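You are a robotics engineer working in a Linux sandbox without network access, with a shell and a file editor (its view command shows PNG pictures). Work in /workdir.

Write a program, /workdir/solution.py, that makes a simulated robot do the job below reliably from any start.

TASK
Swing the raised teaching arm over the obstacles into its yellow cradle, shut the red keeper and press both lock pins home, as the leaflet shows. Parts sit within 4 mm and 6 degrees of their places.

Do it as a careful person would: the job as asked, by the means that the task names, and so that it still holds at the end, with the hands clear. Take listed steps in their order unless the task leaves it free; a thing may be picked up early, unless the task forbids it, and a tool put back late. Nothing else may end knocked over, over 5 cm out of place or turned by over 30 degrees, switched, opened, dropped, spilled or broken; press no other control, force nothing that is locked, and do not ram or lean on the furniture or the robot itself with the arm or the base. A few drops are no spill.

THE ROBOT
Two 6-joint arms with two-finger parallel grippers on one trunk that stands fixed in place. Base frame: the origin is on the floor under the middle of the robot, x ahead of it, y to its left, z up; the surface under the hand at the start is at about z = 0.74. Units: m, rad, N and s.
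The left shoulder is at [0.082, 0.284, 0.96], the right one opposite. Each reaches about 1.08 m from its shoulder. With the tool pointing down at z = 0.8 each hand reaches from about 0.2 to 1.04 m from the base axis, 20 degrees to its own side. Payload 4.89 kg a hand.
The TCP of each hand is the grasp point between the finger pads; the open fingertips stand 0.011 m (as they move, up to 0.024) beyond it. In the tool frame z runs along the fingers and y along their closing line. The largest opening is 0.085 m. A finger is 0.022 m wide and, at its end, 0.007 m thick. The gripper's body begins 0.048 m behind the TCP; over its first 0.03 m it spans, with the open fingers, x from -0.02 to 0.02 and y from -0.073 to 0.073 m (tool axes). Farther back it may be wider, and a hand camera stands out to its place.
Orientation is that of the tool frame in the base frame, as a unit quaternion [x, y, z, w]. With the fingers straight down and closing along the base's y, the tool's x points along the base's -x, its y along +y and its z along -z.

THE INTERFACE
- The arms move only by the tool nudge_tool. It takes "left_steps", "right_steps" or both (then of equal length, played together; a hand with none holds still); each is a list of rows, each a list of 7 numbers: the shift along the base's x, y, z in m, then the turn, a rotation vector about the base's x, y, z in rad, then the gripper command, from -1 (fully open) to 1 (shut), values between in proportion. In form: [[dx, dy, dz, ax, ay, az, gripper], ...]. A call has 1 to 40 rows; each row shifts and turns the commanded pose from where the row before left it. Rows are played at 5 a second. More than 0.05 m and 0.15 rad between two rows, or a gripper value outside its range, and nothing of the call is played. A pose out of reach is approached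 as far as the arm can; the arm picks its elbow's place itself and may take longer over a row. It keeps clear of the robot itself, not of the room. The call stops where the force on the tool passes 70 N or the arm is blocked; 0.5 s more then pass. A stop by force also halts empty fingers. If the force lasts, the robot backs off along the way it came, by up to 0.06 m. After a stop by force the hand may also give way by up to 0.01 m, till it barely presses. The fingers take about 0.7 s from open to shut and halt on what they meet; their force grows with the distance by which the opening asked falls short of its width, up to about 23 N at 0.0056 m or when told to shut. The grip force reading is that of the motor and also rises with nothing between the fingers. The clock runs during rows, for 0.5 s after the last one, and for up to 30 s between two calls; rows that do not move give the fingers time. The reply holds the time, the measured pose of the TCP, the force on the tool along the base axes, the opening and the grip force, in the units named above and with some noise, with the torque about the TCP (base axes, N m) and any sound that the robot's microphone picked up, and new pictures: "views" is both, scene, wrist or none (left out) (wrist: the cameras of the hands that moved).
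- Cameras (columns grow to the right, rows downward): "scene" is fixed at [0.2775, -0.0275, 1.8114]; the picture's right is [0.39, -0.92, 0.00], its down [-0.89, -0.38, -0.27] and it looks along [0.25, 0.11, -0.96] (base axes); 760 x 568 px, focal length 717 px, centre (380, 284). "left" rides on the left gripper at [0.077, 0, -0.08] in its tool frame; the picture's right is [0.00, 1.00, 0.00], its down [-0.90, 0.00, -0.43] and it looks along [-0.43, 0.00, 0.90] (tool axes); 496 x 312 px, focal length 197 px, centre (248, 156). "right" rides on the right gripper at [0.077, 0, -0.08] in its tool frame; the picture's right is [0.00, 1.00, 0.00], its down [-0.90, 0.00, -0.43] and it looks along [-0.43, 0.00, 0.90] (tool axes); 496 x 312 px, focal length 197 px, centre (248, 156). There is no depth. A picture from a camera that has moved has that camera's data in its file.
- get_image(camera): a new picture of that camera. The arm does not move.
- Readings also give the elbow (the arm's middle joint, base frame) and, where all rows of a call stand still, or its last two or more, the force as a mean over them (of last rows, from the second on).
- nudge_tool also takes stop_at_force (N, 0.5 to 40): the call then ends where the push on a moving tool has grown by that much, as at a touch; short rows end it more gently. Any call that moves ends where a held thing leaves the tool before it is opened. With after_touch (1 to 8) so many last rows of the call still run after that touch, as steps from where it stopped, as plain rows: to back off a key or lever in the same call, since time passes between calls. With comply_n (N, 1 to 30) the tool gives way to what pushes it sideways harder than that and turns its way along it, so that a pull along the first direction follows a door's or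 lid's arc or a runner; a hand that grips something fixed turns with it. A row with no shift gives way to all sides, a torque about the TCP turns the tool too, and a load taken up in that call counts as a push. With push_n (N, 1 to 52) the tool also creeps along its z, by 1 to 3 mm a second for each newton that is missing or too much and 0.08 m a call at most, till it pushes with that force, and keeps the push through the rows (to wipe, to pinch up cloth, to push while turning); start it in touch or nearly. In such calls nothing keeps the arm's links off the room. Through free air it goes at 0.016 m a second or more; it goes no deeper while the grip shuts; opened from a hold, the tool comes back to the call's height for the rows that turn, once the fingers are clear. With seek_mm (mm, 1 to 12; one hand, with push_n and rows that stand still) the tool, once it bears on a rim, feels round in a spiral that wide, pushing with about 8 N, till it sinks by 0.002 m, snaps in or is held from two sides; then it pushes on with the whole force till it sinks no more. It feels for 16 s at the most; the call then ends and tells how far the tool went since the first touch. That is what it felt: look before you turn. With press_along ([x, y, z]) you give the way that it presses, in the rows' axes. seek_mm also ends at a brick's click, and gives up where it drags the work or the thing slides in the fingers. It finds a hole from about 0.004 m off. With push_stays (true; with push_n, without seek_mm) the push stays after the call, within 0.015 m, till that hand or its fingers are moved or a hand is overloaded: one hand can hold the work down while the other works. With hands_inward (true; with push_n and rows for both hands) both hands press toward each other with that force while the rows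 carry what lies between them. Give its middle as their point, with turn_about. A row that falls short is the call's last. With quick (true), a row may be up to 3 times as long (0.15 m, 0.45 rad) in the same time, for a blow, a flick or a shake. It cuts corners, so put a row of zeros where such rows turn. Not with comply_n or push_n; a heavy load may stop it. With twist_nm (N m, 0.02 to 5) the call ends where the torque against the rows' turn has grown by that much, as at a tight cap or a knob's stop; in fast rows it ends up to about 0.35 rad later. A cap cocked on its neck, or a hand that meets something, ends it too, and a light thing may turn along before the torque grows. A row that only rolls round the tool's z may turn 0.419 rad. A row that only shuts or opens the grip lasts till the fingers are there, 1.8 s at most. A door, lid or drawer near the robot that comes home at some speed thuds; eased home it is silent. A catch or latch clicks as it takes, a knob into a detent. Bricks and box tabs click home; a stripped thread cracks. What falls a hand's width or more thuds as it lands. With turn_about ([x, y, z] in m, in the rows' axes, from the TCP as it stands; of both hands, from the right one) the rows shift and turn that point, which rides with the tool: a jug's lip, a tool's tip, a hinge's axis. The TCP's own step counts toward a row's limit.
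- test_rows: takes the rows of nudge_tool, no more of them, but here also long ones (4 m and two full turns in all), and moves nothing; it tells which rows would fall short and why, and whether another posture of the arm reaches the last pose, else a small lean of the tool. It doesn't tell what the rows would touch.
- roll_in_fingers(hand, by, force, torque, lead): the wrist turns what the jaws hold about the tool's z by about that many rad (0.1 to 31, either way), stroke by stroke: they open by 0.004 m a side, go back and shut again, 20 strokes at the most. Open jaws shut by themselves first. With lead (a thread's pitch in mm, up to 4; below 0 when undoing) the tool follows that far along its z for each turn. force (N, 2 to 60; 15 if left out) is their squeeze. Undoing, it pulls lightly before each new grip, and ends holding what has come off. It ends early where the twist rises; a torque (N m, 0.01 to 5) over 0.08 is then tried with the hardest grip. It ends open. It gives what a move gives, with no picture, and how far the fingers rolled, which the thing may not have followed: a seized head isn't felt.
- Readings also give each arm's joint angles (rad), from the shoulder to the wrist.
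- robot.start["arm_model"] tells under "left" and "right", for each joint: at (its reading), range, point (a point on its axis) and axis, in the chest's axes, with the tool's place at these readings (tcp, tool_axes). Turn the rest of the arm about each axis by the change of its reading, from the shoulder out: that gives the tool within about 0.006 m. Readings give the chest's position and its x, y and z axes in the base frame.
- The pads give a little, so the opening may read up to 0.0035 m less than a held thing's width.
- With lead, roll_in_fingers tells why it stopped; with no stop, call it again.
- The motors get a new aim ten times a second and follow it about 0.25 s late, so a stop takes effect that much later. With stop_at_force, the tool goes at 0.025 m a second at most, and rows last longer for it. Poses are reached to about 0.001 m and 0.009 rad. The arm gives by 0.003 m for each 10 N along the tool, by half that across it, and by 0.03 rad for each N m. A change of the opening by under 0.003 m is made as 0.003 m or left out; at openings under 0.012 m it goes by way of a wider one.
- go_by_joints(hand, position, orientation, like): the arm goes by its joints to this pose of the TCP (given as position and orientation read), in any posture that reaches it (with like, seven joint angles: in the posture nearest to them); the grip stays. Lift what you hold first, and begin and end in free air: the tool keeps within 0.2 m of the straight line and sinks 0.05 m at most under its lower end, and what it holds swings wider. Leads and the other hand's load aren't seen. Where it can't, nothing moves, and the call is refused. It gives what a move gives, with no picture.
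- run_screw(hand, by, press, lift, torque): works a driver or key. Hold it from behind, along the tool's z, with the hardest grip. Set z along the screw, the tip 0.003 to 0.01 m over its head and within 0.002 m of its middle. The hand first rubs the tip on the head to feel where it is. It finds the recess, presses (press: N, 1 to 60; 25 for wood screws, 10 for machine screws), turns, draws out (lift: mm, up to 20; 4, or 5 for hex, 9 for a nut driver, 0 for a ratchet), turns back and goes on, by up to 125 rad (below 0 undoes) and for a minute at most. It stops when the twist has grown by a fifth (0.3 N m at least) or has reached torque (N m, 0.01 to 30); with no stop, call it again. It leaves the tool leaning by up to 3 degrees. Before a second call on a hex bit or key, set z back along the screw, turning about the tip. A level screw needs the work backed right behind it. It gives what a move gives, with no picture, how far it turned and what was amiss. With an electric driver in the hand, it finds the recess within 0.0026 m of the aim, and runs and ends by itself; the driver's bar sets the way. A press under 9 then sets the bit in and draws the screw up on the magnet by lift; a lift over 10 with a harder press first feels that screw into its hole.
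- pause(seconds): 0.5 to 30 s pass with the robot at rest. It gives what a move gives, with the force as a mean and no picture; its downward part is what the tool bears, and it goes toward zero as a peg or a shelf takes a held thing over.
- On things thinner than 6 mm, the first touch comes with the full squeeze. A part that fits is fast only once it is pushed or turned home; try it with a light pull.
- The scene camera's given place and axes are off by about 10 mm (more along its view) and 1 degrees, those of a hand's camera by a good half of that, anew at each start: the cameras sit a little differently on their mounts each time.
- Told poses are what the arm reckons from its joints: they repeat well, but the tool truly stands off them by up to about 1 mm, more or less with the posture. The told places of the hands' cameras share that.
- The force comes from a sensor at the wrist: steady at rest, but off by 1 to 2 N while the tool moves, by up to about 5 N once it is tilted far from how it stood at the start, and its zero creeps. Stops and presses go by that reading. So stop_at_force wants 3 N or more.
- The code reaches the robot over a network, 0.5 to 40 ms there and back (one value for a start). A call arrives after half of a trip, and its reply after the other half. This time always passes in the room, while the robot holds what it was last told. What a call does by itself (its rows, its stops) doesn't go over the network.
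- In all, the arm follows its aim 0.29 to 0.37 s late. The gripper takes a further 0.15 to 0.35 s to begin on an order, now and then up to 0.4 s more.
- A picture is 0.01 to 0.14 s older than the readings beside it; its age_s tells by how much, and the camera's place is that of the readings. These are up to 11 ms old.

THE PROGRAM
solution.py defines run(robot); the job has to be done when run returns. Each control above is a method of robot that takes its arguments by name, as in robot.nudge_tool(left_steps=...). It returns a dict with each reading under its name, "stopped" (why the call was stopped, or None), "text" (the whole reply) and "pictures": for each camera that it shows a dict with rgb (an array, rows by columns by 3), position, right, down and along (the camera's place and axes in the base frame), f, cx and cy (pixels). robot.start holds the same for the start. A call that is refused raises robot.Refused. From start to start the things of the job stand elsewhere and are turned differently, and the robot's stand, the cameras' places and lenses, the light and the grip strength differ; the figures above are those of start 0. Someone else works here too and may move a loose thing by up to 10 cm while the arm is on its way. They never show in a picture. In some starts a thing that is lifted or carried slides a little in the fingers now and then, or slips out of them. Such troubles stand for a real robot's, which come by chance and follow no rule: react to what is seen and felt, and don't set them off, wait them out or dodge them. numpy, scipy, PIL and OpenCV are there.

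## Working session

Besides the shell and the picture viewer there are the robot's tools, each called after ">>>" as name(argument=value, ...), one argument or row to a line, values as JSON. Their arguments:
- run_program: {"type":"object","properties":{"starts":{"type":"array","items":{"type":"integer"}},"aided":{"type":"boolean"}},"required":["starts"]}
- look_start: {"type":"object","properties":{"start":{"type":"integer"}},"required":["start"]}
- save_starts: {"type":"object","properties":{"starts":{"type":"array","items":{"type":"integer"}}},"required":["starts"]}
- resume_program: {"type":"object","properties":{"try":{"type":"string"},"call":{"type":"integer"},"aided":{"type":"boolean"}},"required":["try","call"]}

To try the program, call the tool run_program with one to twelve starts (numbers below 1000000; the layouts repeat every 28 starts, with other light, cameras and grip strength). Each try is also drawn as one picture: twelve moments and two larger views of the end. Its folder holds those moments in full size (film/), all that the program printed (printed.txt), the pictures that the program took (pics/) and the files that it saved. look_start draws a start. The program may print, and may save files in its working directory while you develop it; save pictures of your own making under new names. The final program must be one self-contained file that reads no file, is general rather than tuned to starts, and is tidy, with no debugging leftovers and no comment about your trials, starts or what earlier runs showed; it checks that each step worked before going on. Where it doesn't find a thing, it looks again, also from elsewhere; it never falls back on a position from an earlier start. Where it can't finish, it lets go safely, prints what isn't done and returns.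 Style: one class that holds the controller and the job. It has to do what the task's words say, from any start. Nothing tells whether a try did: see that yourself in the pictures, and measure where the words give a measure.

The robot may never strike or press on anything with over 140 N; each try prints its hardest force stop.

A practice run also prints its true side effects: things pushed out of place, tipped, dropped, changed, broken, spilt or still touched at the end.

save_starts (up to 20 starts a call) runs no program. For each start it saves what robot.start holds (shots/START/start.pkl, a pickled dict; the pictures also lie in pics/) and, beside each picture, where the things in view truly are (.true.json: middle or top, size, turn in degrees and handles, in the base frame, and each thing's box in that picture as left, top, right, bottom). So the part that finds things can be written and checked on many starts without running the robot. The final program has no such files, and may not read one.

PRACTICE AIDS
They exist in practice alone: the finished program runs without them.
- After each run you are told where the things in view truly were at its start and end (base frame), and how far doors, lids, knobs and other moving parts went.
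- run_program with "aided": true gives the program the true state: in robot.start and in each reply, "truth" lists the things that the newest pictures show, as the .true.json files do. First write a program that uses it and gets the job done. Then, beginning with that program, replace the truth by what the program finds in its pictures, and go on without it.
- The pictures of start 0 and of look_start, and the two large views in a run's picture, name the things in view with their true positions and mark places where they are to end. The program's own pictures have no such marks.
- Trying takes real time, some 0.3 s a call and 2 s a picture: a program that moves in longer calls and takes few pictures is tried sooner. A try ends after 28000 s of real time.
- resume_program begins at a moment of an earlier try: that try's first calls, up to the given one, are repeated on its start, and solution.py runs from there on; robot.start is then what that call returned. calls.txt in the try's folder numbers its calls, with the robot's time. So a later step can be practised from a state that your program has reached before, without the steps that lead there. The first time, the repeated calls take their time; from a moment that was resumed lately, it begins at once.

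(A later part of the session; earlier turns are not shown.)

>>> run_program(
  starts=[700018,700019,700020,700021,700022,700023,700024,700025,700026,700027],
)

```text
start 700018: the program ran to its end; ended at 468 s after 267 calls; force stops 0; side effects: none; picture: runs/037_start700018/film.png
truly, at the start (base frame, m): lock pin middle [0.563, 0.275, 0.763], turned 133.0 degrees; lock pin middle [0.612, -0.316, 0.763], turned -60.0 degrees; keeper bar middle [0.556, -0.32, 0.832], turned to 90.0 degrees (shut 0.0, open 90.0); teaching arm hand middle [0.439, 0.132, 0.909], turned to -42.0 degrees (shut 0.0, open -42.0); teaching arm forearm middle [0.476, 0.03, 0.906], turned to 28.0 degrees (shut 0.0, open 28.0); teaching arm upper link middle [0.507, -0.055, 0.869], turned to 16.0 degrees (shut 0.0, open 16.0); pin holder middle [0.54, 0.21, 0.753], turned -90.0 degrees; pin holder middle [0.54, -0.51, 0.753], turned -90.0 degrees; leaflet middle [0.805, -0.155, 0.873], turned -95.0 degrees; teaching arm turntable middle [0.524, -0.088, 0.786], turned to -160.0 degrees (shut 0.0, open -160.0); green cylinder middle [0.35, -0.2, 0.775], turned -90.0 degrees; notebook middle [0.8, 0.29, 0.746], turned -97.0 degrees; wooden pillar middle [0.35, 0.04, 0.782], turned -110.0 degrees
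truly, at the end (base frame, m): lock pin middle [0.464, -0.09, 0.777], turned 119.0 degrees; lock pin middle [0.498, -0.318, 0.833], turned -75.0 degrees; pin holder middle [0.54, -0.51, 0.753], turned -90.0 degrees
truly, parts that move: keeper bar turns from 0 (shut) to 90 (open) degrees: 90 at the start, -0 to 90 on the way, 0.1 at the end; teaching arm hand turns from 0 (shut) to -42 (open) degrees: -42 at the start, -42.5 to 1.7 on the way, 1.4 at the end; teaching arm forearm turns from 0 (shut) to 28 (open) degrees: 28 at the start, -0.5 to 30.3 on the way, -0.4 at the end; teaching arm upper link turns from 0 (shut) to 16 (open) degrees: 16 at the start, -0.2 to 16.3 on the way, -0.2 at the end; teaching arm turntable turns from 0 (shut) to -160 (open) degrees: -160 at the start, -160.1 to 0.4 on the way, 0 at the end
The teaching arm is parked and locked.

start 700019: the program ran to its end; ended at 420 s after 249 calls; force stops 0; side effects: none; picture: runs/037_start700019/film.png
truly, at the start (base frame, m): lock pin middle [0.569, 0.141, 0.763], turned -69.0 degrees; lock pin middle [0.743, -0.103, 0.763], turned -44.0 degrees; teaching arm hand middle [0.589, 0.232, 0.909], turned to -42.0 degrees (shut 0.0, open -42.0); teaching arm forearm middle [0.626, 0.13, 0.906], turned to 28.0 degrees (shut 0.0, open 28.0); teaching arm upper link middle [0.657, 0.045, 0.869], turned to 16.0 degrees (shut 0.0, open 16.0); keeper bar middle [0.706, -0.22, 0.832], turned to 90.0 degrees (shut 0.0, open 90.0); wooden pillar middle [0.5, 0.14, 0.782], turned -110.0 degrees; pin holder middle [0.69, -0.41, 0.753], turned -90.0 degrees; teaching arm turntable middle [0.674, 0.012, 0.786], turned to -160.0 degrees (shut 0.0, open -160.0); marker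 cone middle [0.49, 0.02, 0.792], turned -78.0 degrees; pin holder middle [0.69, 0.31, 0.753], turned -90.0 degrees; leaflet middle [0.893, -0.162, 0.873], turned -93.0 degrees; green cylinder middle [0.5, -0.1, 0.775], turned -90.0 degrees
truly, at the end (base frame, m): lock pin middle [0.614, 0.01, 0.777], turned -84.0 degrees; lock pin middle [0.648, -0.218, 0.833], turned -89.0 degrees; wooden pillar middle [0.5, 0.14, 0.782], turned -110.0 degrees
truly, parts that move: teaching arm hand turns from 0 (shut) to -42 (open) degrees: -42 at the start, -42.5 to 2.5 on the way, 1.9 at the end; teaching arm forearm turns from 0 (shut) to 28 (open) degrees: 28 at the start, -0.2 to 28 on the way, 1.3 at the end; teaching arm upper link turns from 0 (shut) to 16 (open) degrees: 16 at the start, -1.4 to 16.2 on the way, -1.4 at the end; keeper bar turns from 0 (shut) to 90 (open) degrees: 90 at the start, -0 to 90.3 on the way, 0.2 at the end; teaching arm turntable turns from 0 (shut) to -160 (open) degrees: -160 at the start, -160 to 0.5 on the way, 0.3 at the end
The teaching arm is parked and locked.

start 700020: the program ran to its end; ended at 378 s after 223 calls; force stops 0; side effects: none; picture: runs/037_start700020/film.png
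truly, at the start (base frame, m): lock pin middle [0.502, 0.32, 0.763], turned 56.0 degrees; lock pin middle [0.484, -0.163, 0.763], turned -47.0 degrees; teaching arm forearm middle [0.476, 0.33, 0.906], turned to 28.0 degrees (shut 0.0, open 28.0); teaching arm hand middle [0.439, 0.432, 0.909], turned to -42.0 degrees (shut 0.0, open -42.0); keeper bar middle [0.556, -0.02, 0.832], turned to 90.0 degrees (shut 0.0, open 90.0); teaching arm upper link middle [0.507, 0.245, 0.869], turned to 16.0 degrees (shut 0.0, open 16.0); leaflet middle [0.746, 0.01, 0.873], turned -94.0 degrees; teaching arm turntable middle [0.524, 0.211, 0.786], turned to -160.0 degrees (shut 0.0, open -160.0); pin holder middle [0.54, -0.21, 0.753], turned -90.0 degrees; pin holder middle [0.54, 0.51, 0.753], turned -90.0 degrees; wooden pillar middle [0.35, 0.34, 0.782], turned -110.0 degrees; marker cone middle [0.34, 0.22, 0.792], turned -78.0 degrees; green cylinder middle [0.35, 0.1, 0.775], turned -90.0 degrees; masking tape middle [0.8, -0.29, 0.752], turned -83.0 degrees
truly, at the end (base frame, m): lock pin middle [0.464, 0.21, 0.777], turned 41.0 degrees; lock pin middle [0.498, -0.018, 0.833], turned -32.0 degrees; pin holder middle [0.54, 0.51, 0.753], turned -90.0 degrees; pin holder middle [0.54, -0.21, 0.753], turned -90.0 degrees; wooden pillar middle [0.35, 0.34, 0.782], turned -110.0 degrees
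truly, parts that move: teaching arm forearm turns from 0 (shut) to 28 (open) degrees: 28 at the start, -0.4 to 28.3 on the way, -0.2 at the end; teaching arm hand turns from 0 (shut) to -42 (open) degrees: -42 at the start, -42.5 to 0.2 on the way, -0.4 at the end; keeper bar turns from 0 (shut) to 90 (open) degrees: 90 at the start, -0 to 90 on the way, 0.1 at the end; teaching arm upper link turns from 0 (shut) to 16 (open) degrees: 16 at the start, 0.2 to 16.4 on the way, 0.2 at the end; teaching arm turntable turns from 0 (shut) to -160 (open) degrees: -160 at the start, -160 to 0.2 on the way, -0.1 at the end
The teaching arm is parked and locked.

start 700021: the program ran to its end; ended at 384 s after 223 calls; force stops 0; side effects: none; picture: runs/037_start700021/film.png
truly, at the start (base frame, m): lock pin middle [0.649, 0.239, 0.763], turned 13.0 degrees; lock pin middle [0.507, -0.465, 0.763], turned 179.0 degrees; teaching arm forearm middle [0.526, 0.18, 0.906], turned to 28.0 degrees (shut 0.0, open 28.0); teaching arm upper link middle [0.557, 0.095, 0.869], turned to 16.0 degrees (shut 0.0, open 16.0); teaching arm hand middle [0.489, 0.282, 0.909], turned to -42.0 degrees (shut 0.0, open -42.0); pin holder middle [0.59, -0.36, 0.753], turned -90.0 degrees; keeper bar middle [0.606, -0.17, 0.832], turned to 90.0 degrees (shut 0.0, open 90.0); teaching arm turntable middle [0.574, 0.062, 0.786], turned to -160.0 degrees (shut 0.0, open -160.0); wooden pillar middle [0.4, 0.19, 0.782], turned -110.0 degrees; marker cone middle [0.39, 0.07, 0.792], turned -78.0 degrees; green cylinder middle [0.4, -0.05, 0.775], turned -90.0 degrees; leaflet middle [0.816, -0.017, 0.873], turned -73.0 degrees; masking tape middle [0.85, -0.44, 0.752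], turned -83.0 degrees; pin holder middle [0.59, 0.36, 0.753], turned -90.0 degrees
truly, at the end (base frame, m): lock pin middle [0.514, 0.06, 0.777], turned -18.0 degrees; lock pin middle [0.548, -0.168, 0.833], turned -136.0 degrees; pin holder middle [0.59, 0.36, 0.753], turned -90.0 degrees; pin holder middle [0.59, -0.36, 0.753], turned -90.0 degrees; wooden pillar middle [0.4, 0.19, 0.782], turned -110.0 degrees
truly, parts that move: teaching arm forearm turns from 0 (shut) to 28 (open) degrees: 28 at the start, 0.3 to 28 on the way, 0.4 at the end; teaching arm upper link turns from 0 (shut) to 16 (open) degrees: 16 at the start, -0.6 to 16.4 on the way, -0.6 at the end; teaching arm hand turns from 0 (shut) to -42 (open) degrees: -42 at the start, -42.5 to 1.2 on the way, 0.8 at the end; keeper bar turns from 0 (shut) to 90 (open) degrees: 90 at the start, -0 to 90.2 on the way, 0 at the end; teaching arm turntable turns from 0 (shut) to -160 (open) degrees: -160 at the start, -160 to 0.3 on the way, 0.2 at the end
The teaching arm is parked and locked.

start 700022: the program ran to its end; ended at 396 s after 225 calls; force stops 0; side effects: none; picture: runs/037_start700022/film.png
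truly, at the start (base frame, m): lock pin middle [0.879, -0.474, 0.763], turned 13.0 degrees; teaching arm hand middle [0.639, 0.282, 0.909], turned to -42.0 degrees (shut 0.0, open -42.0); teaching arm forearm middle [0.676, 0.18, 0.906], turned to 28.0 degrees (shut 0.0, open 28.0); teaching arm upper link middle [0.707, 0.095, 0.869], turned to 16.0 degrees (shut 0.0, open 16.0); wooden pillar middle [0.55, 0.19, 0.782], turned -110.0 degrees; marker cone middle [0.54, 0.07, 0.792], turned -78.0 degrees; teaching arm turntable middle [0.724, 0.061, 0.786], turned to -160.0 degrees (shut 0.0, open -160.0); green cylinder middle [0.55, -0.05, 0.775], turned -90.0 degrees; keeper bar middle [0.756, -0.17, 0.832], turned to 90.0 degrees (shut 0.0, open 90.0); pin holder middle [0.74, 0.36, 0.753], turned -90.0 degrees
truly, at the end (base frame, m): lock pin middle [0.664, 0.06, 0.777], turned 169.0 degrees; lock pin middle [0.698, -0.168, 0.833], turned 42.0 degrees
truly, parts that move: teaching arm hand turns from 0 (shut) to -42 (open) degrees: -42 at the start, -42.5 to 0.3 on the way, -0.1 at the end; teaching arm forearm turns from 0 (shut) to 28 (open) degrees: 28 at the start, 0.6 to 29.2 on the way, 0.9 at the end; teaching arm upper link turns from 0 (shut) to 16 (open) degrees: 16 at the start, -0.6 to 16.4 on the way, -0.6 at the end; teaching arm turntable turns from 0 (shut) to -160 (open) degrees: -160 at the start, -160 to 0.2 on the way, 0.1 at the end; keeper bar turns from 0 (shut) to 90 (open) degrees: 90 at the start, -0 to 90 on the way, 0 at the end
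The teaching arm is parked and locked.

start 700023: the program ran to its end; ended at 393 s after 225 calls; force stops 0; side effects: none; picture: runs/037_start700023/film.png
truly, at the start (base frame, m): lock pin middle [0.848, 0.126, 0.763], turned -45.0 degrees; lock pin middle [0.647, -0.457, 0.763], turned 59.0 degrees; teaching arm forearm middle [0.676, 0.131, 0.906], turned to 28.0 degrees (shut 0.0, open 28.0); teaching arm hand middle [0.639, 0.232, 0.909], turned to -42.0 degrees (shut 0.0, open -42.0); teaching arm upper link middle [0.707, 0.045, 0.869], turned to 16.0 degrees (shut 0.0, open 16.0); wooden pillar middle [0.55, 0.14, 0.782], turned -110.0 degrees; marker cone middle [0.54, 0.02, 0.792], turned -78.0 degrees; keeper bar middle [0.756, -0.22, 0.832], turned to 90.0 degrees (shut 0.0, open 90.0); teaching arm turntable middle [0.724, 0.012, 0.786], turned to -160.0 degrees (shut 0.0, open -160.0); green cylinder middle [0.55, -0.1, 0.775], turned -90.0 degrees; pin holder middle [0.74, -0.41, 0.753], turned -90.0 degrees; pin holder middle [0.74, 0.31, 0.753], turned -90.0 degrees
truly, at the end (base frame, m): lock pin middle [0.664, 0.01, 0.777], turned -60.0 degrees; lock pin middle [0.698, -0.218, 0.833], turned 74.0 degrees
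truly, parts that move: teaching arm forearm turns from 0 (shut) to 28 (open) degrees: 28 at the start, -0.4 to 28 on the way, -0.2 at the end; teaching arm hand turns from 0 (shut) to -42 (open) degrees: -42 at the start, -42.5 to 0.5 on the way, 0.1 at the end; teaching arm upper link turns from 0 (shut) to 16 (open) degrees: 16 at the start, 0 to 16.8 on the way, -0 at the end; keeper bar turns from 0 (shut) to 90 (open) degrees: 90 at the start, -0 to 90.7 on the way, 0 at the end; teaching arm turntable turns from 0 (shut) to -160 (open) degrees: -160 at the start, -160 to 0.4 on the way, 0.2 at the end
The teaching arm is parked and locked.

start 700024: the program ran to its end; ended at 450 s after 256 calls; force stops 0; side effects: none; picture: runs/037_start700024/film.png
truly, at the start (base frame, m): lock pin middle [0.828, 0.473, 0.763], turned 134.0 degrees; lock pin middle [0.631, -0.192, 0.763], turned -100.0 degrees; teaching arm hand middle [0.689, 0.332, 0.909], turned to -42.0 degrees (shut 0.0, open -42.0); teaching arm forearm middle [0.726, 0.23, 0.906], turned to 28.0 degrees (shut 0.0, open 28.0); wooden pillar middle [0.6, 0.24, 0.782], turned -110.0 degrees; green cylinder middle [0.6, 0.0, 0.775], turned -90.0 degrees; keeper bar middle [0.806, -0.12, 0.832], turned to 90.0 degrees (shut 0.0, open 90.0); teaching arm upper link middle [0.757, 0.145, 0.869], turned to 16.0 degrees (shut 0.0, open 16.0); marker cone middle [0.59, 0.12, 0.792], turned -78.0 degrees
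truly, at the end (base frame, m): lock pin middle [0.714, 0.11, 0.777], turned 104.0 degrees; lock pin middle [0.748, -0.118, 0.833], turned -100.0 degrees
truly, parts that move: teaching arm hand turns from 0 (shut) to -42 (open) degrees: -42 at the start, -42.5 to 1.8 on the way, 1.7 at the end; teaching arm forearm turns from 0 (shut) to 28 (open) degrees: 28 at the start, -0.4 to 28.9 on the way, -0.2 at the end; keeper bar turns from 0 (shut) to 90 (open) degrees: 90 at the start, -0 to 91.5 on the way, 0.5 at the end; teaching arm upper link turns from 0 (shut) to 16 (open) degrees: 16 at the start, -0.4 to 16 on the way, -0.4 at the end; teaching arm turntable turns from 0 (shut) to -160 (open) degrees: -160 at the start, -160 to -0 on the way, -0 at the end
The teaching arm is parked and locked.

start 700025: the program ran to its end; ended at 377 s after 223 calls; force stops 0; side effects: none; picture: runs/037_start700025/film.png
truly, at the start (base frame, m): lock pin middle [0.547, 0.383, 0.763], turned 54.0 degrees; lock pin middle [0.651, -0.179, 0.763], turned -18.0 degrees; keeper bar middle [0.606, -0.27, 0.832], turned to 90.0 degrees (shut 0.0, open 90.0); teaching arm upper link middle [0.557, -0.005, 0.869], turned to 16.0 degrees (shut 0.0, open 16.0); teaching arm hand middle [0.489, 0.182, 0.909], turned to -42.0 degrees (shut 0.0, open -42.0); pin holder middle [0.59, 0.26, 0.753], turned -90.0 degrees; teaching arm forearm middle [0.526, 0.08, 0.906], turned to 28.0 degrees (shut 0.0, open 28.0); green cylinder middle [0.4, -0.15, 0.775], turned -90.0 degrees; teaching arm turntable middle [0.574, -0.039, 0.786], turned to -160.0 degrees (shut 0.0, open -160.0); notebook middle [0.85, 0.34, 0.746], turned -97.0 degrees; marker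 cone middle [0.39, -0.03, 0.792], turned -78.0 degrees; pin holder middle [0.59, -0.46, 0.753], turned -90.0 degrees; leaflet middle [0.836, 0.005, 0.873], turned -94.0 degrees; wooden pillar middle [0.4, 0.09, 0.782], turned -110.0 degrees
truly, at the end (base frame, m): lock pin middle [0.514, -0.04, 0.777], turned 9.0 degrees; lock pin middle [0.548, -0.269, 0.833], turned -93.0 degrees; pin holder middle [0.59, -0.46, 0.753], turned -90.0 degrees
truly, parts that move: keeper bar turns from 0 (shut) to 90 (open) degrees: 90 at the start, -0 to 90 on the way, -0 at the end; teaching arm upper link turns from 0 (shut) to 16 (open) degrees: 16 at the start, 0.3 to 16.1 on the way, 0.3 at the end; teaching arm hand turns from 0 (shut) to -42 (open) degrees: -42 at the start, -42.5 to -0.8 on the way, -0.8 at the end; teaching arm forearm turns from 0 (shut) to 28 (open) degrees: 28 at the start, -0.3 to 28.4 on the way, -0.3 at the end; teaching arm turntable turns from 0 (shut) to -160 (open) degrees: -160 at the start, -160 to 0.3 on the way, 0.3 at the end
The teaching arm is parked and locked.

start 700026: the program ran to its end; ended at 375 s after 222 calls; force stops 0; side effects: none; picture: runs/037_start700026/film.png
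truly, at the start (base frame, m): lock pin middle [0.567, 0.149, 0.763], turned 146.0 degrees; lock pin middle [0.539, -0.305, 0.763], turned 44.0 degrees; teaching arm forearm middle [0.576, 0.13, 0.906], turned to 28.0 degrees (shut 0.0, open 28.0); teaching arm hand middle [0.539, 0.232, 0.909], turned to -42.0 degrees (shut 0.0, open -42.0); teaching arm upper link middle [0.607, 0.045, 0.869], turned to 16.0 degrees (shut 0.0, open 16.0); wooden pillar middle [0.45, 0.14, 0.782], turned -110.0 degrees; teaching arm turntable middle [0.624, 0.012, 0.786], turned to -160.0 degrees (shut 0.0, open -160.0); keeper bar middle [0.656, -0.22, 0.832], turned to 90.0 degrees (shut 0.0, open 90.0); marker cone middle [0.44, 0.02, 0.792], turned -78.0 degrees; pin holder middle [0.64, 0.31, 0.753], turned -90.0 degrees; pin holder middle [0.64, -0.41, 0.753], turned -90.0 degrees; green cylinder middle [0.45, -0.1, 0.775], turned -90.0 degrees; leaflet middle [0.829, -0.009, 0.873], turned -82.0 degrees
truly, at the end (base frame, m): lock pin middle [0.564, 0.01, 0.777], turned 101.0 degrees; lock pin middle [0.598, -0.218, 0.833], turned 43.0 degrees; wooden pillar middle [0.45, 0.14, 0.782], turned -110.0 degrees; pin holder middle [0.64, 0.31, 0.753], turned -90.0 degrees
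truly, parts that move: teaching arm forearm turns from 0 (shut) to 28 (open) degrees: 28 at the start, -0.8 to 28.1 on the way, -0.7 at the end; teaching arm hand turns from 0 (shut) to -42 (open) degrees: -42 at the start, -42.5 to 0.6 on the way, 0.6 at the end; teaching arm upper link turns from 0 (shut) to 16 (open) degrees: 16 at the start, 0.2 to 16.2 on the way, 0.2 at the end; teaching arm turntable turns from 0 (shut) to -160 (open) degrees: -160 at the start, -160 to 0.2 on the way, 0 at the end; keeper bar turns from 0 (shut) to 90 (open) degrees: 90 at the start, -0 to 90.2 on the way, 0 at the end
The teaching arm is parked and locked.

start 700027: the program ran to its end; ended at 390 s after 223 calls; force stops 0; side effects: none; picture: runs/037_start700027/film.png
truly, at the start (base frame, m): lock pin middle [0.756, 0.278, 0.763], turned 135.0 degrees; lock pin middle [0.752, -0.212, 0.763], turned 24.0 degrees; teaching arm hand middle [0.589, 0.332, 0.909], turned to -42.0 degrees (shut 0.0, open -42.0); teaching arm forearm middle [0.626, 0.23, 0.906], turned to 28.0 degrees (shut 0.0, open 28.0); teaching arm upper link middle [0.657, 0.145, 0.869], turned to 16.0 degrees (shut 0.0, open 16.0); wooden pillar middle [0.5, 0.24, 0.782], turned -110.0 degrees; keeper bar middle [0.706, -0.12, 0.832], turned to 90.0 degrees (shut 0.0, open 90.0); teaching arm turntable middle [0.674, 0.111, 0.786], turned to -160.0 degrees (shut 0.0, open -160.0); pin holder middle [0.69, 0.41, 0.753], turned -90.0 degrees; pin holder middle [0.69, -0.31, 0.753], turned -90.0 degrees; marker cone middle [0.49, 0.12, 0.792], turned -78.0 degrees; green cylinder middle [0.5, 0.0, 0.775], turned -90.0 degrees; leaflet middle [0.932, -0.033, 0.873], turned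 -80.0 degrees
truly, at the end (base frame, m): lock pin middle [0.614, 0.11, 0.777], turned 120.0 degrees; lock pin middle [0.648, -0.118, 0.833], turned 39.0 degrees; wooden pillar middle [0.5, 0.24, 0.782], turned -110.0 degrees
truly, parts that move: teaching arm hand turns from 0 (shut) to -42 (open) degrees: -42 at the start, -42.6 to 0.7 on the way, 0.7 at the end; teaching arm forearm turns from 0 (shut) to 28 (open) degrees: 28 at the start, -1.1 to 28 on the way, -0.8 at the end; teaching arm upper link turns from 0 (shut) to 16 (open) degrees: 16 at the start, 0.2 to 16.5 on the way, 0.2 at the end; keeper bar turns from 0 (shut) to 90 (open) degrees: 90 at the start, -0 to 91.3 on the way, 0.1 at the end; teaching arm turntable turns from 0 (shut) to -160 (open) degrees: -160 at the start, -160 to 0.2 on the way, 0.1 at the end
The teaching arm is parked and locked.
```

>>> run_program(
  starts=[700000,700001,700002,700003,700004,700005,700006,700007,700015],
)

```text
start 700000: the program ran to its end; ended at 384 s after 223 calls; force stops 0; side effects: none; picture: runs/038_start700000/film.png
truly, at the start (base frame, m): lock pin middle [0.699, 0.518, 0.763], turned 125.0 degrees; lock pin middle [0.622, -0.283, 0.763], turned 75.0 degrees; teaching arm hand middle [0.589, 0.332, 0.909], turned to -42.0 degrees (shut 0.0, open -42.0); teaching arm forearm middle [0.626, 0.23, 0.906], turned to 28.0 degrees (shut 0.0, open 28.0); teaching arm upper link middle [0.657, 0.145, 0.869], turned to 16.0 degrees (shut 0.0, open 16.0); wooden pillar middle [0.5, 0.24, 0.782], turned -110.0 degrees; keeper bar middle [0.706, -0.12, 0.832], turned to 90.0 degrees (shut 0.0, open 90.0); marker cone middle [0.49, 0.12, 0.792], turned -78.0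 degrees; green cylinder middle [0.5, 0.0, 0.775], turned -90.0 degrees; teaching arm turntable middle [0.674, 0.111, 0.786], turned to -160.0 degrees (shut 0.0, open -160.0); pin holder middle [0.69, -0.31, 0.753], turned -90.0 degrees; pin holder middle [0.69, 0.41, 0.753], turned -90.0 degrees
truly, at the end (base frame, m): lock pin middle [0.614, 0.11, 0.777], turned 95.0 degrees; lock pin middle [0.648, -0.118, 0.833], turned 90.0 degrees; wooden pillar middle [0.5, 0.24, 0.782], turned -110.0 degrees
truly, parts that move: teaching arm hand turns from 0 (shut) to -42 (open) degrees: -42 at the start, -42.5 to 2.1 on the way, 1.7 at the end; teaching arm forearm turns from 0 (shut) to 28 (open) degrees: 28 at the start, -0.5 to 28 on the way, 0 at the end; teaching arm upper link turns from 0 (shut) to 16 (open) degrees: 16 at the start, -0.5 to 16.4 on the way, -0.5 at the end; keeper bar turns from 0 (shut) to 90 (open) degrees: 90 at the start, -0 to 90.5 on the way, 0.2 at the end; teaching arm turntable turns from 0 (shut) to -160 (open) degrees: -160 at the start, -160 to 0.2 on the way, -0.1 at the end
The teaching arm is parked and locked.

start 700001: the program ran to its end; ended at 487 s after 277 calls; force stops 0; side effects: none; picture: runs/038_start700001/film.png
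truly, at the start (base frame, m): lock pin middle [0.766, 0.374, 0.763], turned 18.0 degrees; lock pin middle [0.867, -0.03, 0.763], turned 76.0 degrees; teaching arm hand middle [0.689, 0.232, 0.909], turned to -42.0 degrees (shut 0.0, open -42.0); green cylinder middle [0.6, -0.1, 0.775], turned -90.0 degrees; keeper bar middle [0.806, -0.22, 0.832], turned to 90.0 degrees (shut 0.0, open 90.0); teaching arm upper link middle [0.757, 0.045, 0.869], turned to 16.0 degrees (shut 0.0, open 16.0); marker cone middle [0.59, 0.02, 0.792], turned -78.0 degrees; teaching arm forearm middle [0.726, 0.13, 0.906], turned to 28.0 degrees (shut 0.0, open 28.0); wooden pillar middle [0.6, 0.14, 0.782], turned -110.0 degrees; teaching arm turntable middle [0.774, 0.011, 0.786], turned to -160.0 degrees (shut 0.0, open -160.0); pin holder middle [0.79, -0.41, 0.753], turned -90.0 degrees
truly, at the end (base frame, m): lock pin middle [0.714, 0.01, 0.777], turned -35.0 degrees; lock pin middle [0.748, -0.219, 0.833], turned 121.0 degrees
truly, parts that move: teaching arm hand turns from 0 (shut) to -42 (open) degrees: -42 at the start, -42.5 to 2.6 on the way, 2.5 at the end; keeper bar turns from 0 (shut) to 90 (open) degrees: 90 at the start, -0 to 90.5 on the way, -0 at the end; teaching arm upper link turns from 0 (shut) to 16 (open) degrees: 16 at the start, -0.7 to 16.3 on the way, -0.7 at the end; teaching arm forearm turns from 0 (shut) to 28 (open) degrees: 28 at the start, -0.4 to 28.7 on the way, 0 at the end; teaching arm turntable turns from 0 (shut) to -160 (open) degrees: -160 at the start, -160 to 0.1 on the way, 0.1 at the end
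Trying again, as the pin has slipped out of its grip.
The teaching arm is parked and locked.

start 700002: the program ran to its end; ended at 562 s after 319 calls; force stops 0; side effects: none; picture: runs/038_start700002/film.png
truly, at the start (base frame, m): lock pin middle [0.791, 0.29, 0.763], turned -20.0 degrees; lock pin middle [0.901, -0.267, 0.763], turned 23.0 degrees; teaching arm forearm middle [0.726, 0.28, 0.906], turned to 28.0 degrees (shut 0.0, open 28.0); teaching arm upper link middle [0.757, 0.195, 0.869], turned to 16.0 degrees (shut 0.0, open 16.0); teaching arm hand middle [0.689, 0.382, 0.909], turned to -42.0 degrees (shut 0.0, open -42.0); wooden pillar middle [0.6, 0.29, 0.782], turned -110.0 degrees; teaching arm turntable middle [0.774, 0.161, 0.786], turned to -160.0 degrees (shut 0.0, open -160.0); marker cone middle [0.59, 0.17, 0.792], turned -78.0 degrees; green cylinder middle [0.6, 0.05, 0.775], turned -90.0 degrees; keeper bar middle [0.806, -0.07, 0.832], turned to 90.0 degrees (shut 0.0, open 90.0); pin holder middle [0.79, 0.46, 0.753], turned -90.0 degrees; pin holder middle [0.79, -0.26, 0.753], turned -90.0 degrees; leaflet middle [1.047, 0.169, 0.873], turned -91.0 degrees
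truly, at the end (base frame, m): lock pin middle [0.714, 0.16, 0.777], turned -7.0 degrees; lock pin middle [0.748, -0.069, 0.833], turned 38.0 degrees
truly, parts that move: teaching arm forearm turns from 0 (shut) to 28 (open) degrees: 28 at the start, -0.4 to 29.2 on the way, 0.1 at the end; teaching arm upper link turns from 0 (shut) to 16 (open) degrees: 16 at the start, -0.4 to 16.1 on the way, -0.4 at the end; teaching arm hand turns from 0 (shut) to -42 (open) degrees: -42 at the start, -42.5 to 1.4 on the way, 1 at the end; teaching arm turntable turns from 0 (shut) to -160 (open) degrees: -160 at the start, -160 to 0.1 on the way, 0.1 at the end; keeper bar turns from 0 (shut) to 90 (open) degrees: 90 at the start, -0 to 90 on the way, -0 at the end
Trying again, as the pin has slipped out of its grip.
Trying again, as the pin has slipped out of its grip.
The teaching arm is parked and locked.

start 700003: the program ran to its end; ended at 408 s after 245 calls; force stops 0; side effects: none; picture: runs/038_start700003/film.png
truly, at the start (base frame, m): lock pin middle [0.645, 0.189, 0.763], turned -172.0 degrees; lock pin middle [0.529, -0.223, 0.763], turned -47.0 degrees; teaching arm hand middle [0.589, 0.282, 0.909], turned to -42.0 degrees (shut 0.0, open -42.0); teaching arm forearm middle [0.626, 0.18, 0.906], turned to 28.0 degrees (shut 0.0, open 28.0); teaching arm upper link middle [0.657, 0.095, 0.869], turned to 16.0 degrees (shut 0.0, open 16.0); keeper bar middle [0.706, -0.17, 0.832], turned to 90.0 degrees (shut 0.0, open 90.0); wooden pillar middle [0.5, 0.19, 0.782], turned -110.0 degrees; teaching arm turntable middle [0.674, 0.061, 0.786], turned to -160.0 degrees (shut 0.0, open -160.0); pin holder middle [0.69,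 0.36, 0.753], turned -90.0 degrees; green cylinder middle [0.5, -0.05, 0.775], turned -90.0 degrees; marker cone middle [0.49, 0.07, 0.792], turned -78.0 degrees; pin holder middle [0.69, -0.36, 0.753], turned -90.0 degrees; leaflet middle [0.873, 0.061, 0.873], turned -104.0 degrees
truly, at the end (base frame, m): lock pin middle [0.614, 0.06, 0.777], turned 157.0 degrees; lock pin middle [0.648, -0.169, 0.833], turned -47.0 degrees; wooden pillar middle [0.5, 0.19, 0.782], turned -110.0 degrees
truly, parts that move: teaching arm hand turns from 0 (shut) to -42 (open) degrees: -42 at the start, -42.5 to 2.1 on the way, 1.8 at the end; teaching arm forearm turns from 0 (shut) to 28 (open) degrees: 28 at the start, -1.1 to 28.3 on the way, -1 at the end; teaching arm upper link turns from 0 (shut) to 16 (open) degrees: 16 at the start, 0.1 to 16 on the way, 0.1 at the end; keeper bar turns from 0 (shut) to 90 (open) degrees: 90 at the start, -0 to 90.7 on the way, -0 at the end; teaching arm turntable turns from 0 (shut) to -160 (open) degrees: -160 at the start, -160 to 0.2 on the way, 0.1 at the end
The teaching arm is parked and locked.

start 700004: the program ran to its end; ended at 387 s after 223 calls; force stops 0; side effects: none; picture: runs/038_start700004/film.png
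truly, at the start (base frame, m): lock pin middle [0.662, 0.364, 0.763], turned -7.0 degrees; lock pin middle [0.47, -0.288, 0.763], turned -32.0 degrees; teaching arm hand middle [0.489, 0.282, 0.909], turned to -42.0 degrees (shut 0.0, open -42.0); teaching arm forearm middle [0.526, 0.18, 0.906], turned to 28.0 degrees (shut 0.0, open 28.0); keeper bar middle [0.606, -0.17, 0.832], turned to 90.0 degrees (shut 0.0, open 90.0); teaching arm upper link middle [0.557, 0.095, 0.869], turned to 16.0 degrees (shut 0.0, open 16.0); pin holder middle [0.59, 0.36, 0.753], turned -90.0 degrees; pin holder middle [0.59, -0.36, 0.753], turned -90.0 degrees; teaching arm turntable middle [0.574, 0.061, 0.786], turned to -160.0 degrees (shut 0.0, open -160.0); wooden pillar middle [0.4, 0.19, 0.782], turned -110.0 degrees; green cylinder middle [0.4, -0.05, 0.775], turned -90.0 degrees; leaflet middle [0.825, 0.01, 0.873], turned -98.0 degrees; marker cone middle [0.39, 0.07, 0.792], turned -78.0 degrees
truly, at the end (base frame, m): lock pin middle [0.514, 0.06, 0.777], turned -37.0 degrees; lock pin middle [0.548, -0.168, 0.833], turned -17.0 degrees; pin holder middle [0.59, 0.36, 0.753], turned -90.0 degrees; pin holder middle [0.59, -0.36, 0.753], turned -90.0 degrees; wooden pillar middle [0.4, 0.19, 0.782], turned -110.0 degrees
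truly, parts that move: teaching arm hand turns from 0 (shut) to -42 (open) degrees: -42 at the start, -42.5 to 1 on the way, 1 at the end; teaching arm forearm turns from 0 (shut) to 28 (open) degrees: 28 at the start, -1.2 to 28.1 on the way, -0.6 at the end; keeper bar turns from 0 (shut) to 90 (open) degrees: 90 at the start, -0 to 90 on the way, 0 at the end; teaching arm upper link turns from 0 (shut) to 16 (open) degrees: 16 at the start, -0 to 16.3 on the way, -0 at the end; teaching arm turntable turns from 0 (shut) to -160 (open) degrees: -160 at the start, -160 to 0.3 on the way, 0.2 at the end
The teaching arm is parked and locked.

start 700005: the program ran to its end; ended at 382 s after 223 calls; force stops 0; side effects: none; picture: runs/038_start700005/film.png
truly, at the start (base frame, m): lock pin middle [0.665, 0.26, 0.763], turned -48.0 degrees; lock pin middle [0.541, -0.273, 0.763], turned -90.0 degrees; teaching arm hand middle [0.539, 0.282, 0.909], turned to -42.0 degrees (shut 0.0, open -42.0); teaching arm forearm middle [0.576, 0.18, 0.906], turned to 28.0 degrees (shut 0.0, open 28.0); teaching arm upper link middle [0.607, 0.095, 0.869], turned to 16.0 degrees (shut 0.0, open 16.0); pin holder middle [0.64, 0.36, 0.753], turned -90.0 degrees; wooden pillar middle [0.45, 0.19, 0.782], turned -110.0 degrees; keeper bar middle [0.656, -0.17, 0.832], turned to 90.0 degrees (shut 0.0, open 90.0); teaching arm turntable middle [0.624, 0.061, 0.786], turned to -160.0 degrees (shut 0.0, open -160.0); leaflet middle [0.831, 0.083, 0.873], turned -100.0 degrees; marker cone middle [0.44, 0.07, 0.792], turned -78.0 degrees; pin holder middle [0.64, -0.36, 0.753], turned -90.0 degrees; green cylinder middle [0.45, -0.05, 0.775], turned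 -90.0 degrees
truly, at the end (base frame, m): lock pin middle [0.564, 0.06, 0.777], turned -77.0 degrees; lock pin middle [0.598, -0.168, 0.833], turned -75.0 degrees; wooden pillar middle [0.45, 0.19, 0.782], turned -110.0 degrees; pin holder middle [0.64, 0.36, 0.753], turned -90.0 degrees
truly, parts that move: teaching arm hand turns from 0 (shut) to -42 (open) degrees: -42 at the start, -42.5 to 0.8 on the way, 0.3 at the end; teaching arm forearm turns from 0 (shut) to 28 (open) degrees: 28 at the start, 0.3 to 28.4 on the way, 0.4 at the end; teaching arm upper link turns from 0 (shut) to 16 (open) degrees: 16 at the start, -0.5 to 16.2 on the way, -0.5 at the end; keeper bar turns from 0 (shut) to 90 (open) degrees: 90 at the start, -0 to 90.7 on the way, 0 at the end; teaching arm turntable turns from 0 (shut) to -160 (open) degrees: -160 at the start, -160 to 0.3 on the way, 0 at the end
The teaching arm is parked and locked.

start 700006: the program ran to its end; ended at 400 s after 225 calls; force stops 0; side effects: none; picture: runs/038_start700006/film.png
truly, at the start (base frame, m): lock pin middle [0.592, 0.276, 0.763], turned 53.0 degrees; lock pin middle [0.598, -0.386, 0.763], turned 43.0 degrees; teaching arm hand middle [0.589, 0.232, 0.909], turned to -42.0 degrees (shut 0.0, open -42.0); teaching arm forearm middle [0.626, 0.13, 0.906], turned to 28.0 degrees (shut 0.0, open 28.0); teaching arm upper link middle [0.657, 0.045, 0.869], turned to 16.0 degrees (shut 0.0, open 16.0); keeper bar middle [0.706, -0.22, 0.832], turned to 90.0 degrees (shut 0.0, open 90.0); wooden pillar middle [0.5, 0.14, 0.782], turned -110.0 degrees; pin holder middle [0.69, -0.41, 0.753], turned -90.0 degrees; teaching arm turntable middle [0.674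, 0.011, 0.786], turned to -160.0 degrees (shut 0.0, open -160.0); pin holder middle [0.69, 0.31, 0.753], turned -90.0 degrees; marker cone middle [0.49, 0.02, 0.792], turned -78.0 degrees; leaflet middle [0.855, -0.168, 0.873], turned -94.0 degrees; green cylinder middle [0.5, -0.1, 0.775], turned -90.0 degrees
truly, at the end (base frame, m): lock pin middle [0.614, 0.01, 0.777], turned 23.0 degrees; lock pin middle [0.648, -0.218, 0.833], turned 57.0 degrees
truly, parts that move: teaching arm hand turns from 0 (shut) to -42 (open) degrees: -42 at the start, -42.5 to 1.2 on the way, 0.6 at the end; teaching arm forearm turns from 0 (shut) to 28 (open) degrees: 28 at the start, 0.6 to 28.6 on the way, 0.7 at the end; teaching arm upper link turns from 0 (shut) to 16 (open) degrees: 16 at the start, -0.7 to 16.1 on the way, -0.7 at the end; keeper bar turns from 0 (shut) to 90 (open) degrees: 90 at the start, -0 to 90.2 on the way, 0.1 at the end; teaching arm turntable turns from 0 (shut) to -160 (open) degrees: -160 at the start, -160.1 to 0.3 on the way, -0.1 at the end
The teaching arm is parked and locked.

start 700007: the program ran to its end; ended at 394 s after 224 calls; force stops 0; side effects: none; picture: runs/038_start700007/film.png
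truly, at the start (base frame, m): lock pin middle [0.639, 0.154, 0.763], turned -104.0 degrees; lock pin middle [0.709, -0.212, 0.763], turned -20.0 degrees; teaching arm forearm middle [0.526, 0.18, 0.906], turned to 28.0 degrees (shut 0.0, open 28.0); teaching arm hand middle [0.489, 0.282, 0.909], turned to -42.0 degrees (shut 0.0, open -42.0); keeper bar middle [0.606, -0.17, 0.832], turned to 90.0 degrees (shut 0.0, open 90.0); teaching arm upper link middle [0.557, 0.095, 0.869], turned to 16.0 degrees (shut 0.0, open 16.0); teaching arm turntable middle [0.574, 0.061, 0.786], turned to -160.0 degrees (shut 0.0, open -160.0); leaflet middle [0.783, 0.074, 0.873], turned -88.0 degrees; pin holder middle [0.59, -0.36, 0.753], turned -90.0 degrees; pin holder middle [0.59, 0.36, 0.753], turned -90.0 degrees; wooden pillar middle [0.4, 0.19, 0.782], turned -110.0 degrees; green cylinder middle [0.4, -0.05, 0.775], turned -90.0 degrees; marker cone middle [0.39, 0.07, 0.792], turned -78.0 degrees
truly, at the end (base frame, m): lock pin middle [0.514, 0.06, 0.777], turned -103.0 degrees; lock pin middle [0.548, -0.168, 0.833], turned -6.0 degrees; pin holder middle [0.59, 0.36, 0.753], turned -90.0 degrees; pin holder middle [0.59, -0.36, 0.753], turned -90.0 degrees; wooden pillar middle [0.4, 0.19, 0.782], turned -110.0 degrees
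truly, parts that move: teaching arm forearm turns from 0 (shut) to 28 (open) degrees: 28 at the start, 0.9 to 29.1 on the way, 1.7 at the end; teaching arm hand turns from 0 (shut) to -42 (open) degrees: -42 at the start, -42.5 to -0.3 on the way, -0.6 at the end; keeper bar turns from 0 (shut) to 90 (open) degrees: 90 at the start, -0 to 90.9 on the way, 0 at the end; teaching arm upper link turns from 0 (shut) to 16 (open) degrees: 16 at the start, -1 to 16.4 on the way, -1 at the end; teaching arm turntable turns from 0 (shut) to -160 (open) degrees: -160 at the start, -160 to 0.3 on the way, -0.1 at the end
The teaching arm is parked and locked.

start 700015: the program ran to its end; ended at 428 s after 246 calls; force stops 0; side effects: none; picture: runs/038_start700015/film.png
truly, at the start (base frame, m): lock pin middle [0.602, 0.263, 0.763], turned 81.0 degrees; lock pin middle [0.566, -0.296, 0.763], turned -174.0 degrees; teaching arm hand middle [0.589, 0.182, 0.909], turned to -42.0 degrees (shut 0.0, open -42.0); teaching arm forearm middle [0.626, 0.08, 0.906], turned to 28.0 degrees (shut 0.0, open 28.0); keeper bar middle [0.706, -0.27, 0.832], turned to 90.0 degrees (shut 0.0, open 90.0); teaching arm upper link middle [0.657, -0.005, 0.869], turned to 16.0 degrees (shut 0.0, open 16.0); pin holder middle [0.69, 0.26, 0.753], turned -90.0 degrees; wooden pillar middle [0.5, 0.09, 0.782], turned -110.0 degrees; pin holder middle [0.69, -0.46, 0.753], turned -90.0 degrees; teaching arm turntable middle [0.674, -0.039, 0.786], turned to -160.0 degrees (shut 0.0, open -160.0); leaflet middle [0.849, -0.006, 0.873], turned -78.0 degrees; green cylinder middle [0.5, -0.15, 0.775], turned -90.0 degrees; marker cone middle [0.49, -0.03, 0.792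], turned -78.0 degrees
truly, at the end (base frame, m): lock pin middle [0.614, -0.04, 0.777], turned 51.0 degrees; lock pin middle [0.648, -0.268, 0.833], turned -174.0 degrees; wooden pillar middle [0.5, 0.09, 0.782], turned -110.0 degrees
truly, parts that move: teaching arm hand turns from 0 (shut) to -42 (open) degrees: -42 at the start, -42.5 to 1.6 on the way, 1.1 at the end; teaching arm forearm turns from 0 (shut) to 28 (open) degrees: 28 at the start, 0.2 to 28.8 on the way, 0.3 at the end; keeper bar turns from 0 (shut) to 90 (open) degrees: 90 at the start, -0 to 90 on the way, 0.2 at the end; teaching arm upper link turns from 0 (shut) to 16 (open) degrees: 16 at the start, -0.6 to 16.3 on the way, -0.6 at the end; teaching arm turntable turns from 0 (shut) to -160 (open) degrees: -160 at the start, -160 to 0.3 on the way, 0.2 at the end
The teaching arm is parked and locked.
```

View /workdir/runs/037_start700018/film.png

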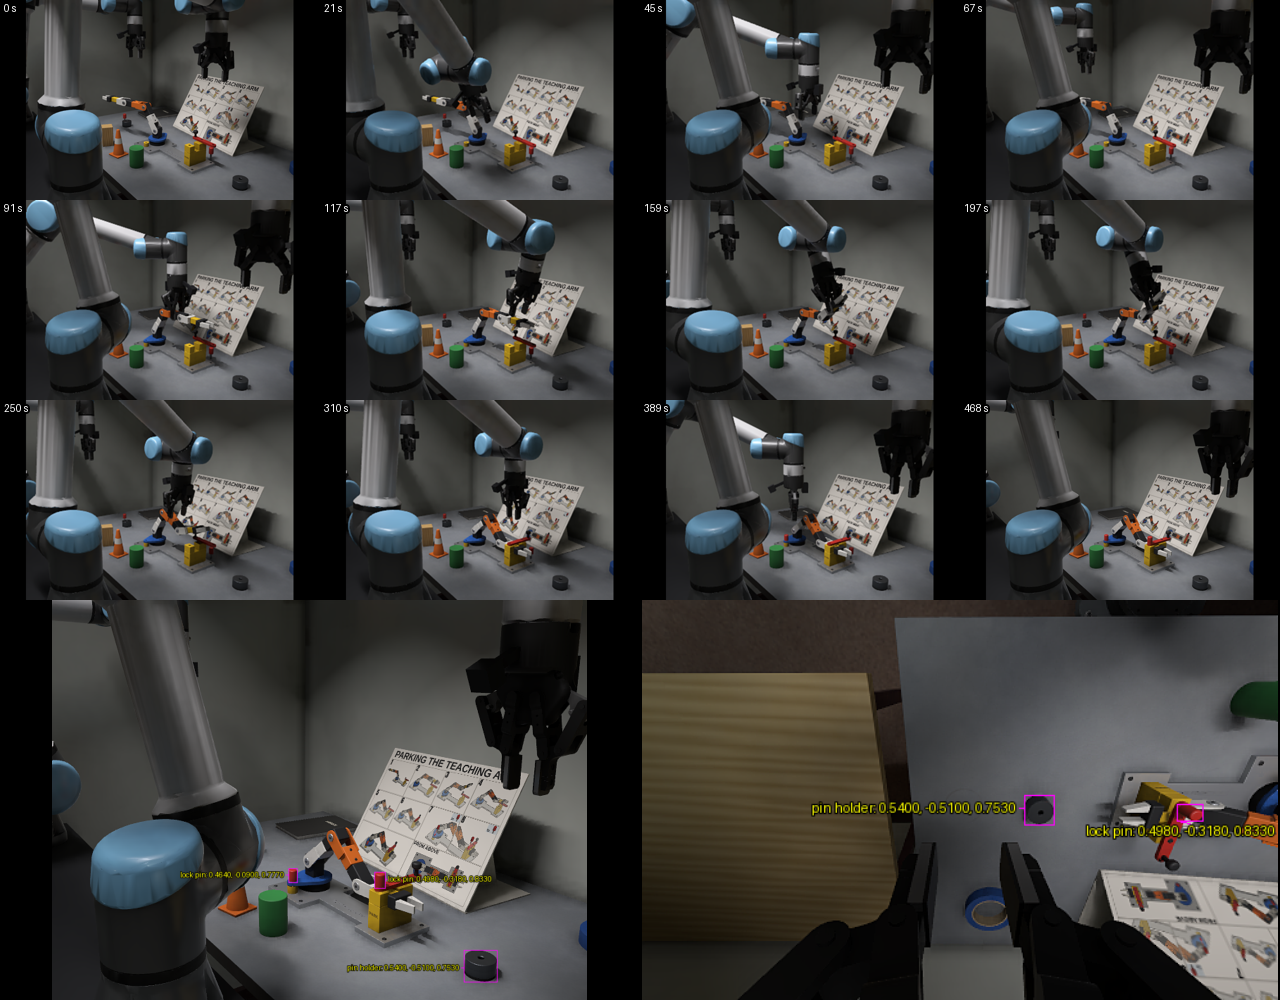

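```bash
cd /workdir && ls runs/038_start700001 runs/038_start700002 && cat runs/038_start700001/printed.txt runs/038_start700002/printed.txt && sed -n 175,277p runs/038_start700001/calls.txt | cut -c1-200
```

```text
runs/038_start700001:
calls.txt
film
film.png
pics
printed.txt
solution.py

runs/038_start700002:
calls.txt
film
film.png
pics
printed.txt
solution.py
Trying again, as the pin has slipped out of its grip.
The teaching arm is parked and locked.
Trying again, as the pin has slipped out of its grip.
Trying again, as the pin has slipped out of its grip.
The teaching arm is parked and locked.
175 287.3 s get_image
176 293.0 s nudge_tool
177 297.1 s nudge_tool
178 298.2 s pause
179 298.2 s get_image
180 300.8 s nudge_tool
181 301.9 s pause
182 301.9 s get_image
183 304.0 s nudge_tool
184 306.1 s nudge_tool
185 307.1 s pause
186 307.2 s get_image
187 308.9 s nudge_tool
188 310.4 s nudge_tool
189 311.9 s nudge_tool
190 313.4 s nudge_tool
191 315.7 s nudge_tool
192 317.6 s nudge_tool
193 319.3 s nudge_tool
194 321.0 s nudge_tool
195 323.5 s nudge_tool
196 324.6 s pause
197 324.6 s get_image
198 327.4 s nudge_tool
199 328.4 s pause
200 328.4 s get_image
201 331.8 s nudge_tool
202 332.8 s pause
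203 332.9 s get_image
204 336.1 s nudge_tool
205 337.1 s pause
206 337.1 s get_image
207 339.8 s nudge_tool
208 340.8 s pause
209 340.8 s get_image
210 344.1 s nudge_tool
211 345.2 s pause
212 345.2 s get_image
213 346.9 s nudge_tool
214 348.4 s nudge_tool
215 349.9 s nudge_tool
216 351.6 s nudge_tool
217 353.9 s nudge_tool
218 359.8 s nudge_tool
219 360.8 s pause
220 360.8 s get_image
221 362.0 s nudge_tool
222 363.1 s nudge_tool
223 364.2 s nudge_tool
224 368.4 s nudge_tool
225 373.9 s nudge_tool
226 376.0 s nudge_tool
227 377.3 s nudge_tool
228 379.2 s nudge_tool
229 380.9 s nudge_tool
230 382.4 s nudge_tool
231 389.1 s nudge_tool
232 390.6 s nudge_tool
233 392.1 s nudge_tool
234 394.8 s nudge_tool
235 395.8 s pause
236 395.9 s get_image
237 398.7 s nudge_tool
238 399.8 s pause
239 399.8 s get_image
240 403.9 s nudge_tool
241 405.0 s pause
242 405.0 s get_image
243 409.7 s nudge_tool
244 410.7 s pause
245 410.7 s get_image
246 417.6 s nudge_tool
247 418.6 s pause
248 418.7 s get_image
249 420.4 s nudge_tool
250 421.9 s nudge_tool
251 423.4 s nudge_tool
252 425.1 s nudge_tool
253 427.4 s nudge_tool
254 433.5 s nudge_tool
255 434.5 s pause
256 434.6 s get_image
257 435.8 s nudge_tool
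258 436.9 s nudge_tool
259 438.0 s nudge_tool
260 442.4 s nudge_tool
261 447.9 s nudge_tool
262 449.9 s nudge_tool
263 451.2 s nudge_tool
264 456.9 s nudge_tool
265 461.5 s nudge_tool
266 463.2 s nudge_tool
267 464.7 s nudge_tool
268 471.4 s nudge_tool
269 472.9 s nudge_tool
270 474.6 s nudge_tool
271 476.9 s nudge_tool
272 477.9 s pause
273 477.9 s get_image
274 480.6 s nudge_tool
275 481.6 s pause
276 481.6 s get_image
277 486.6 s nudge_tool
```

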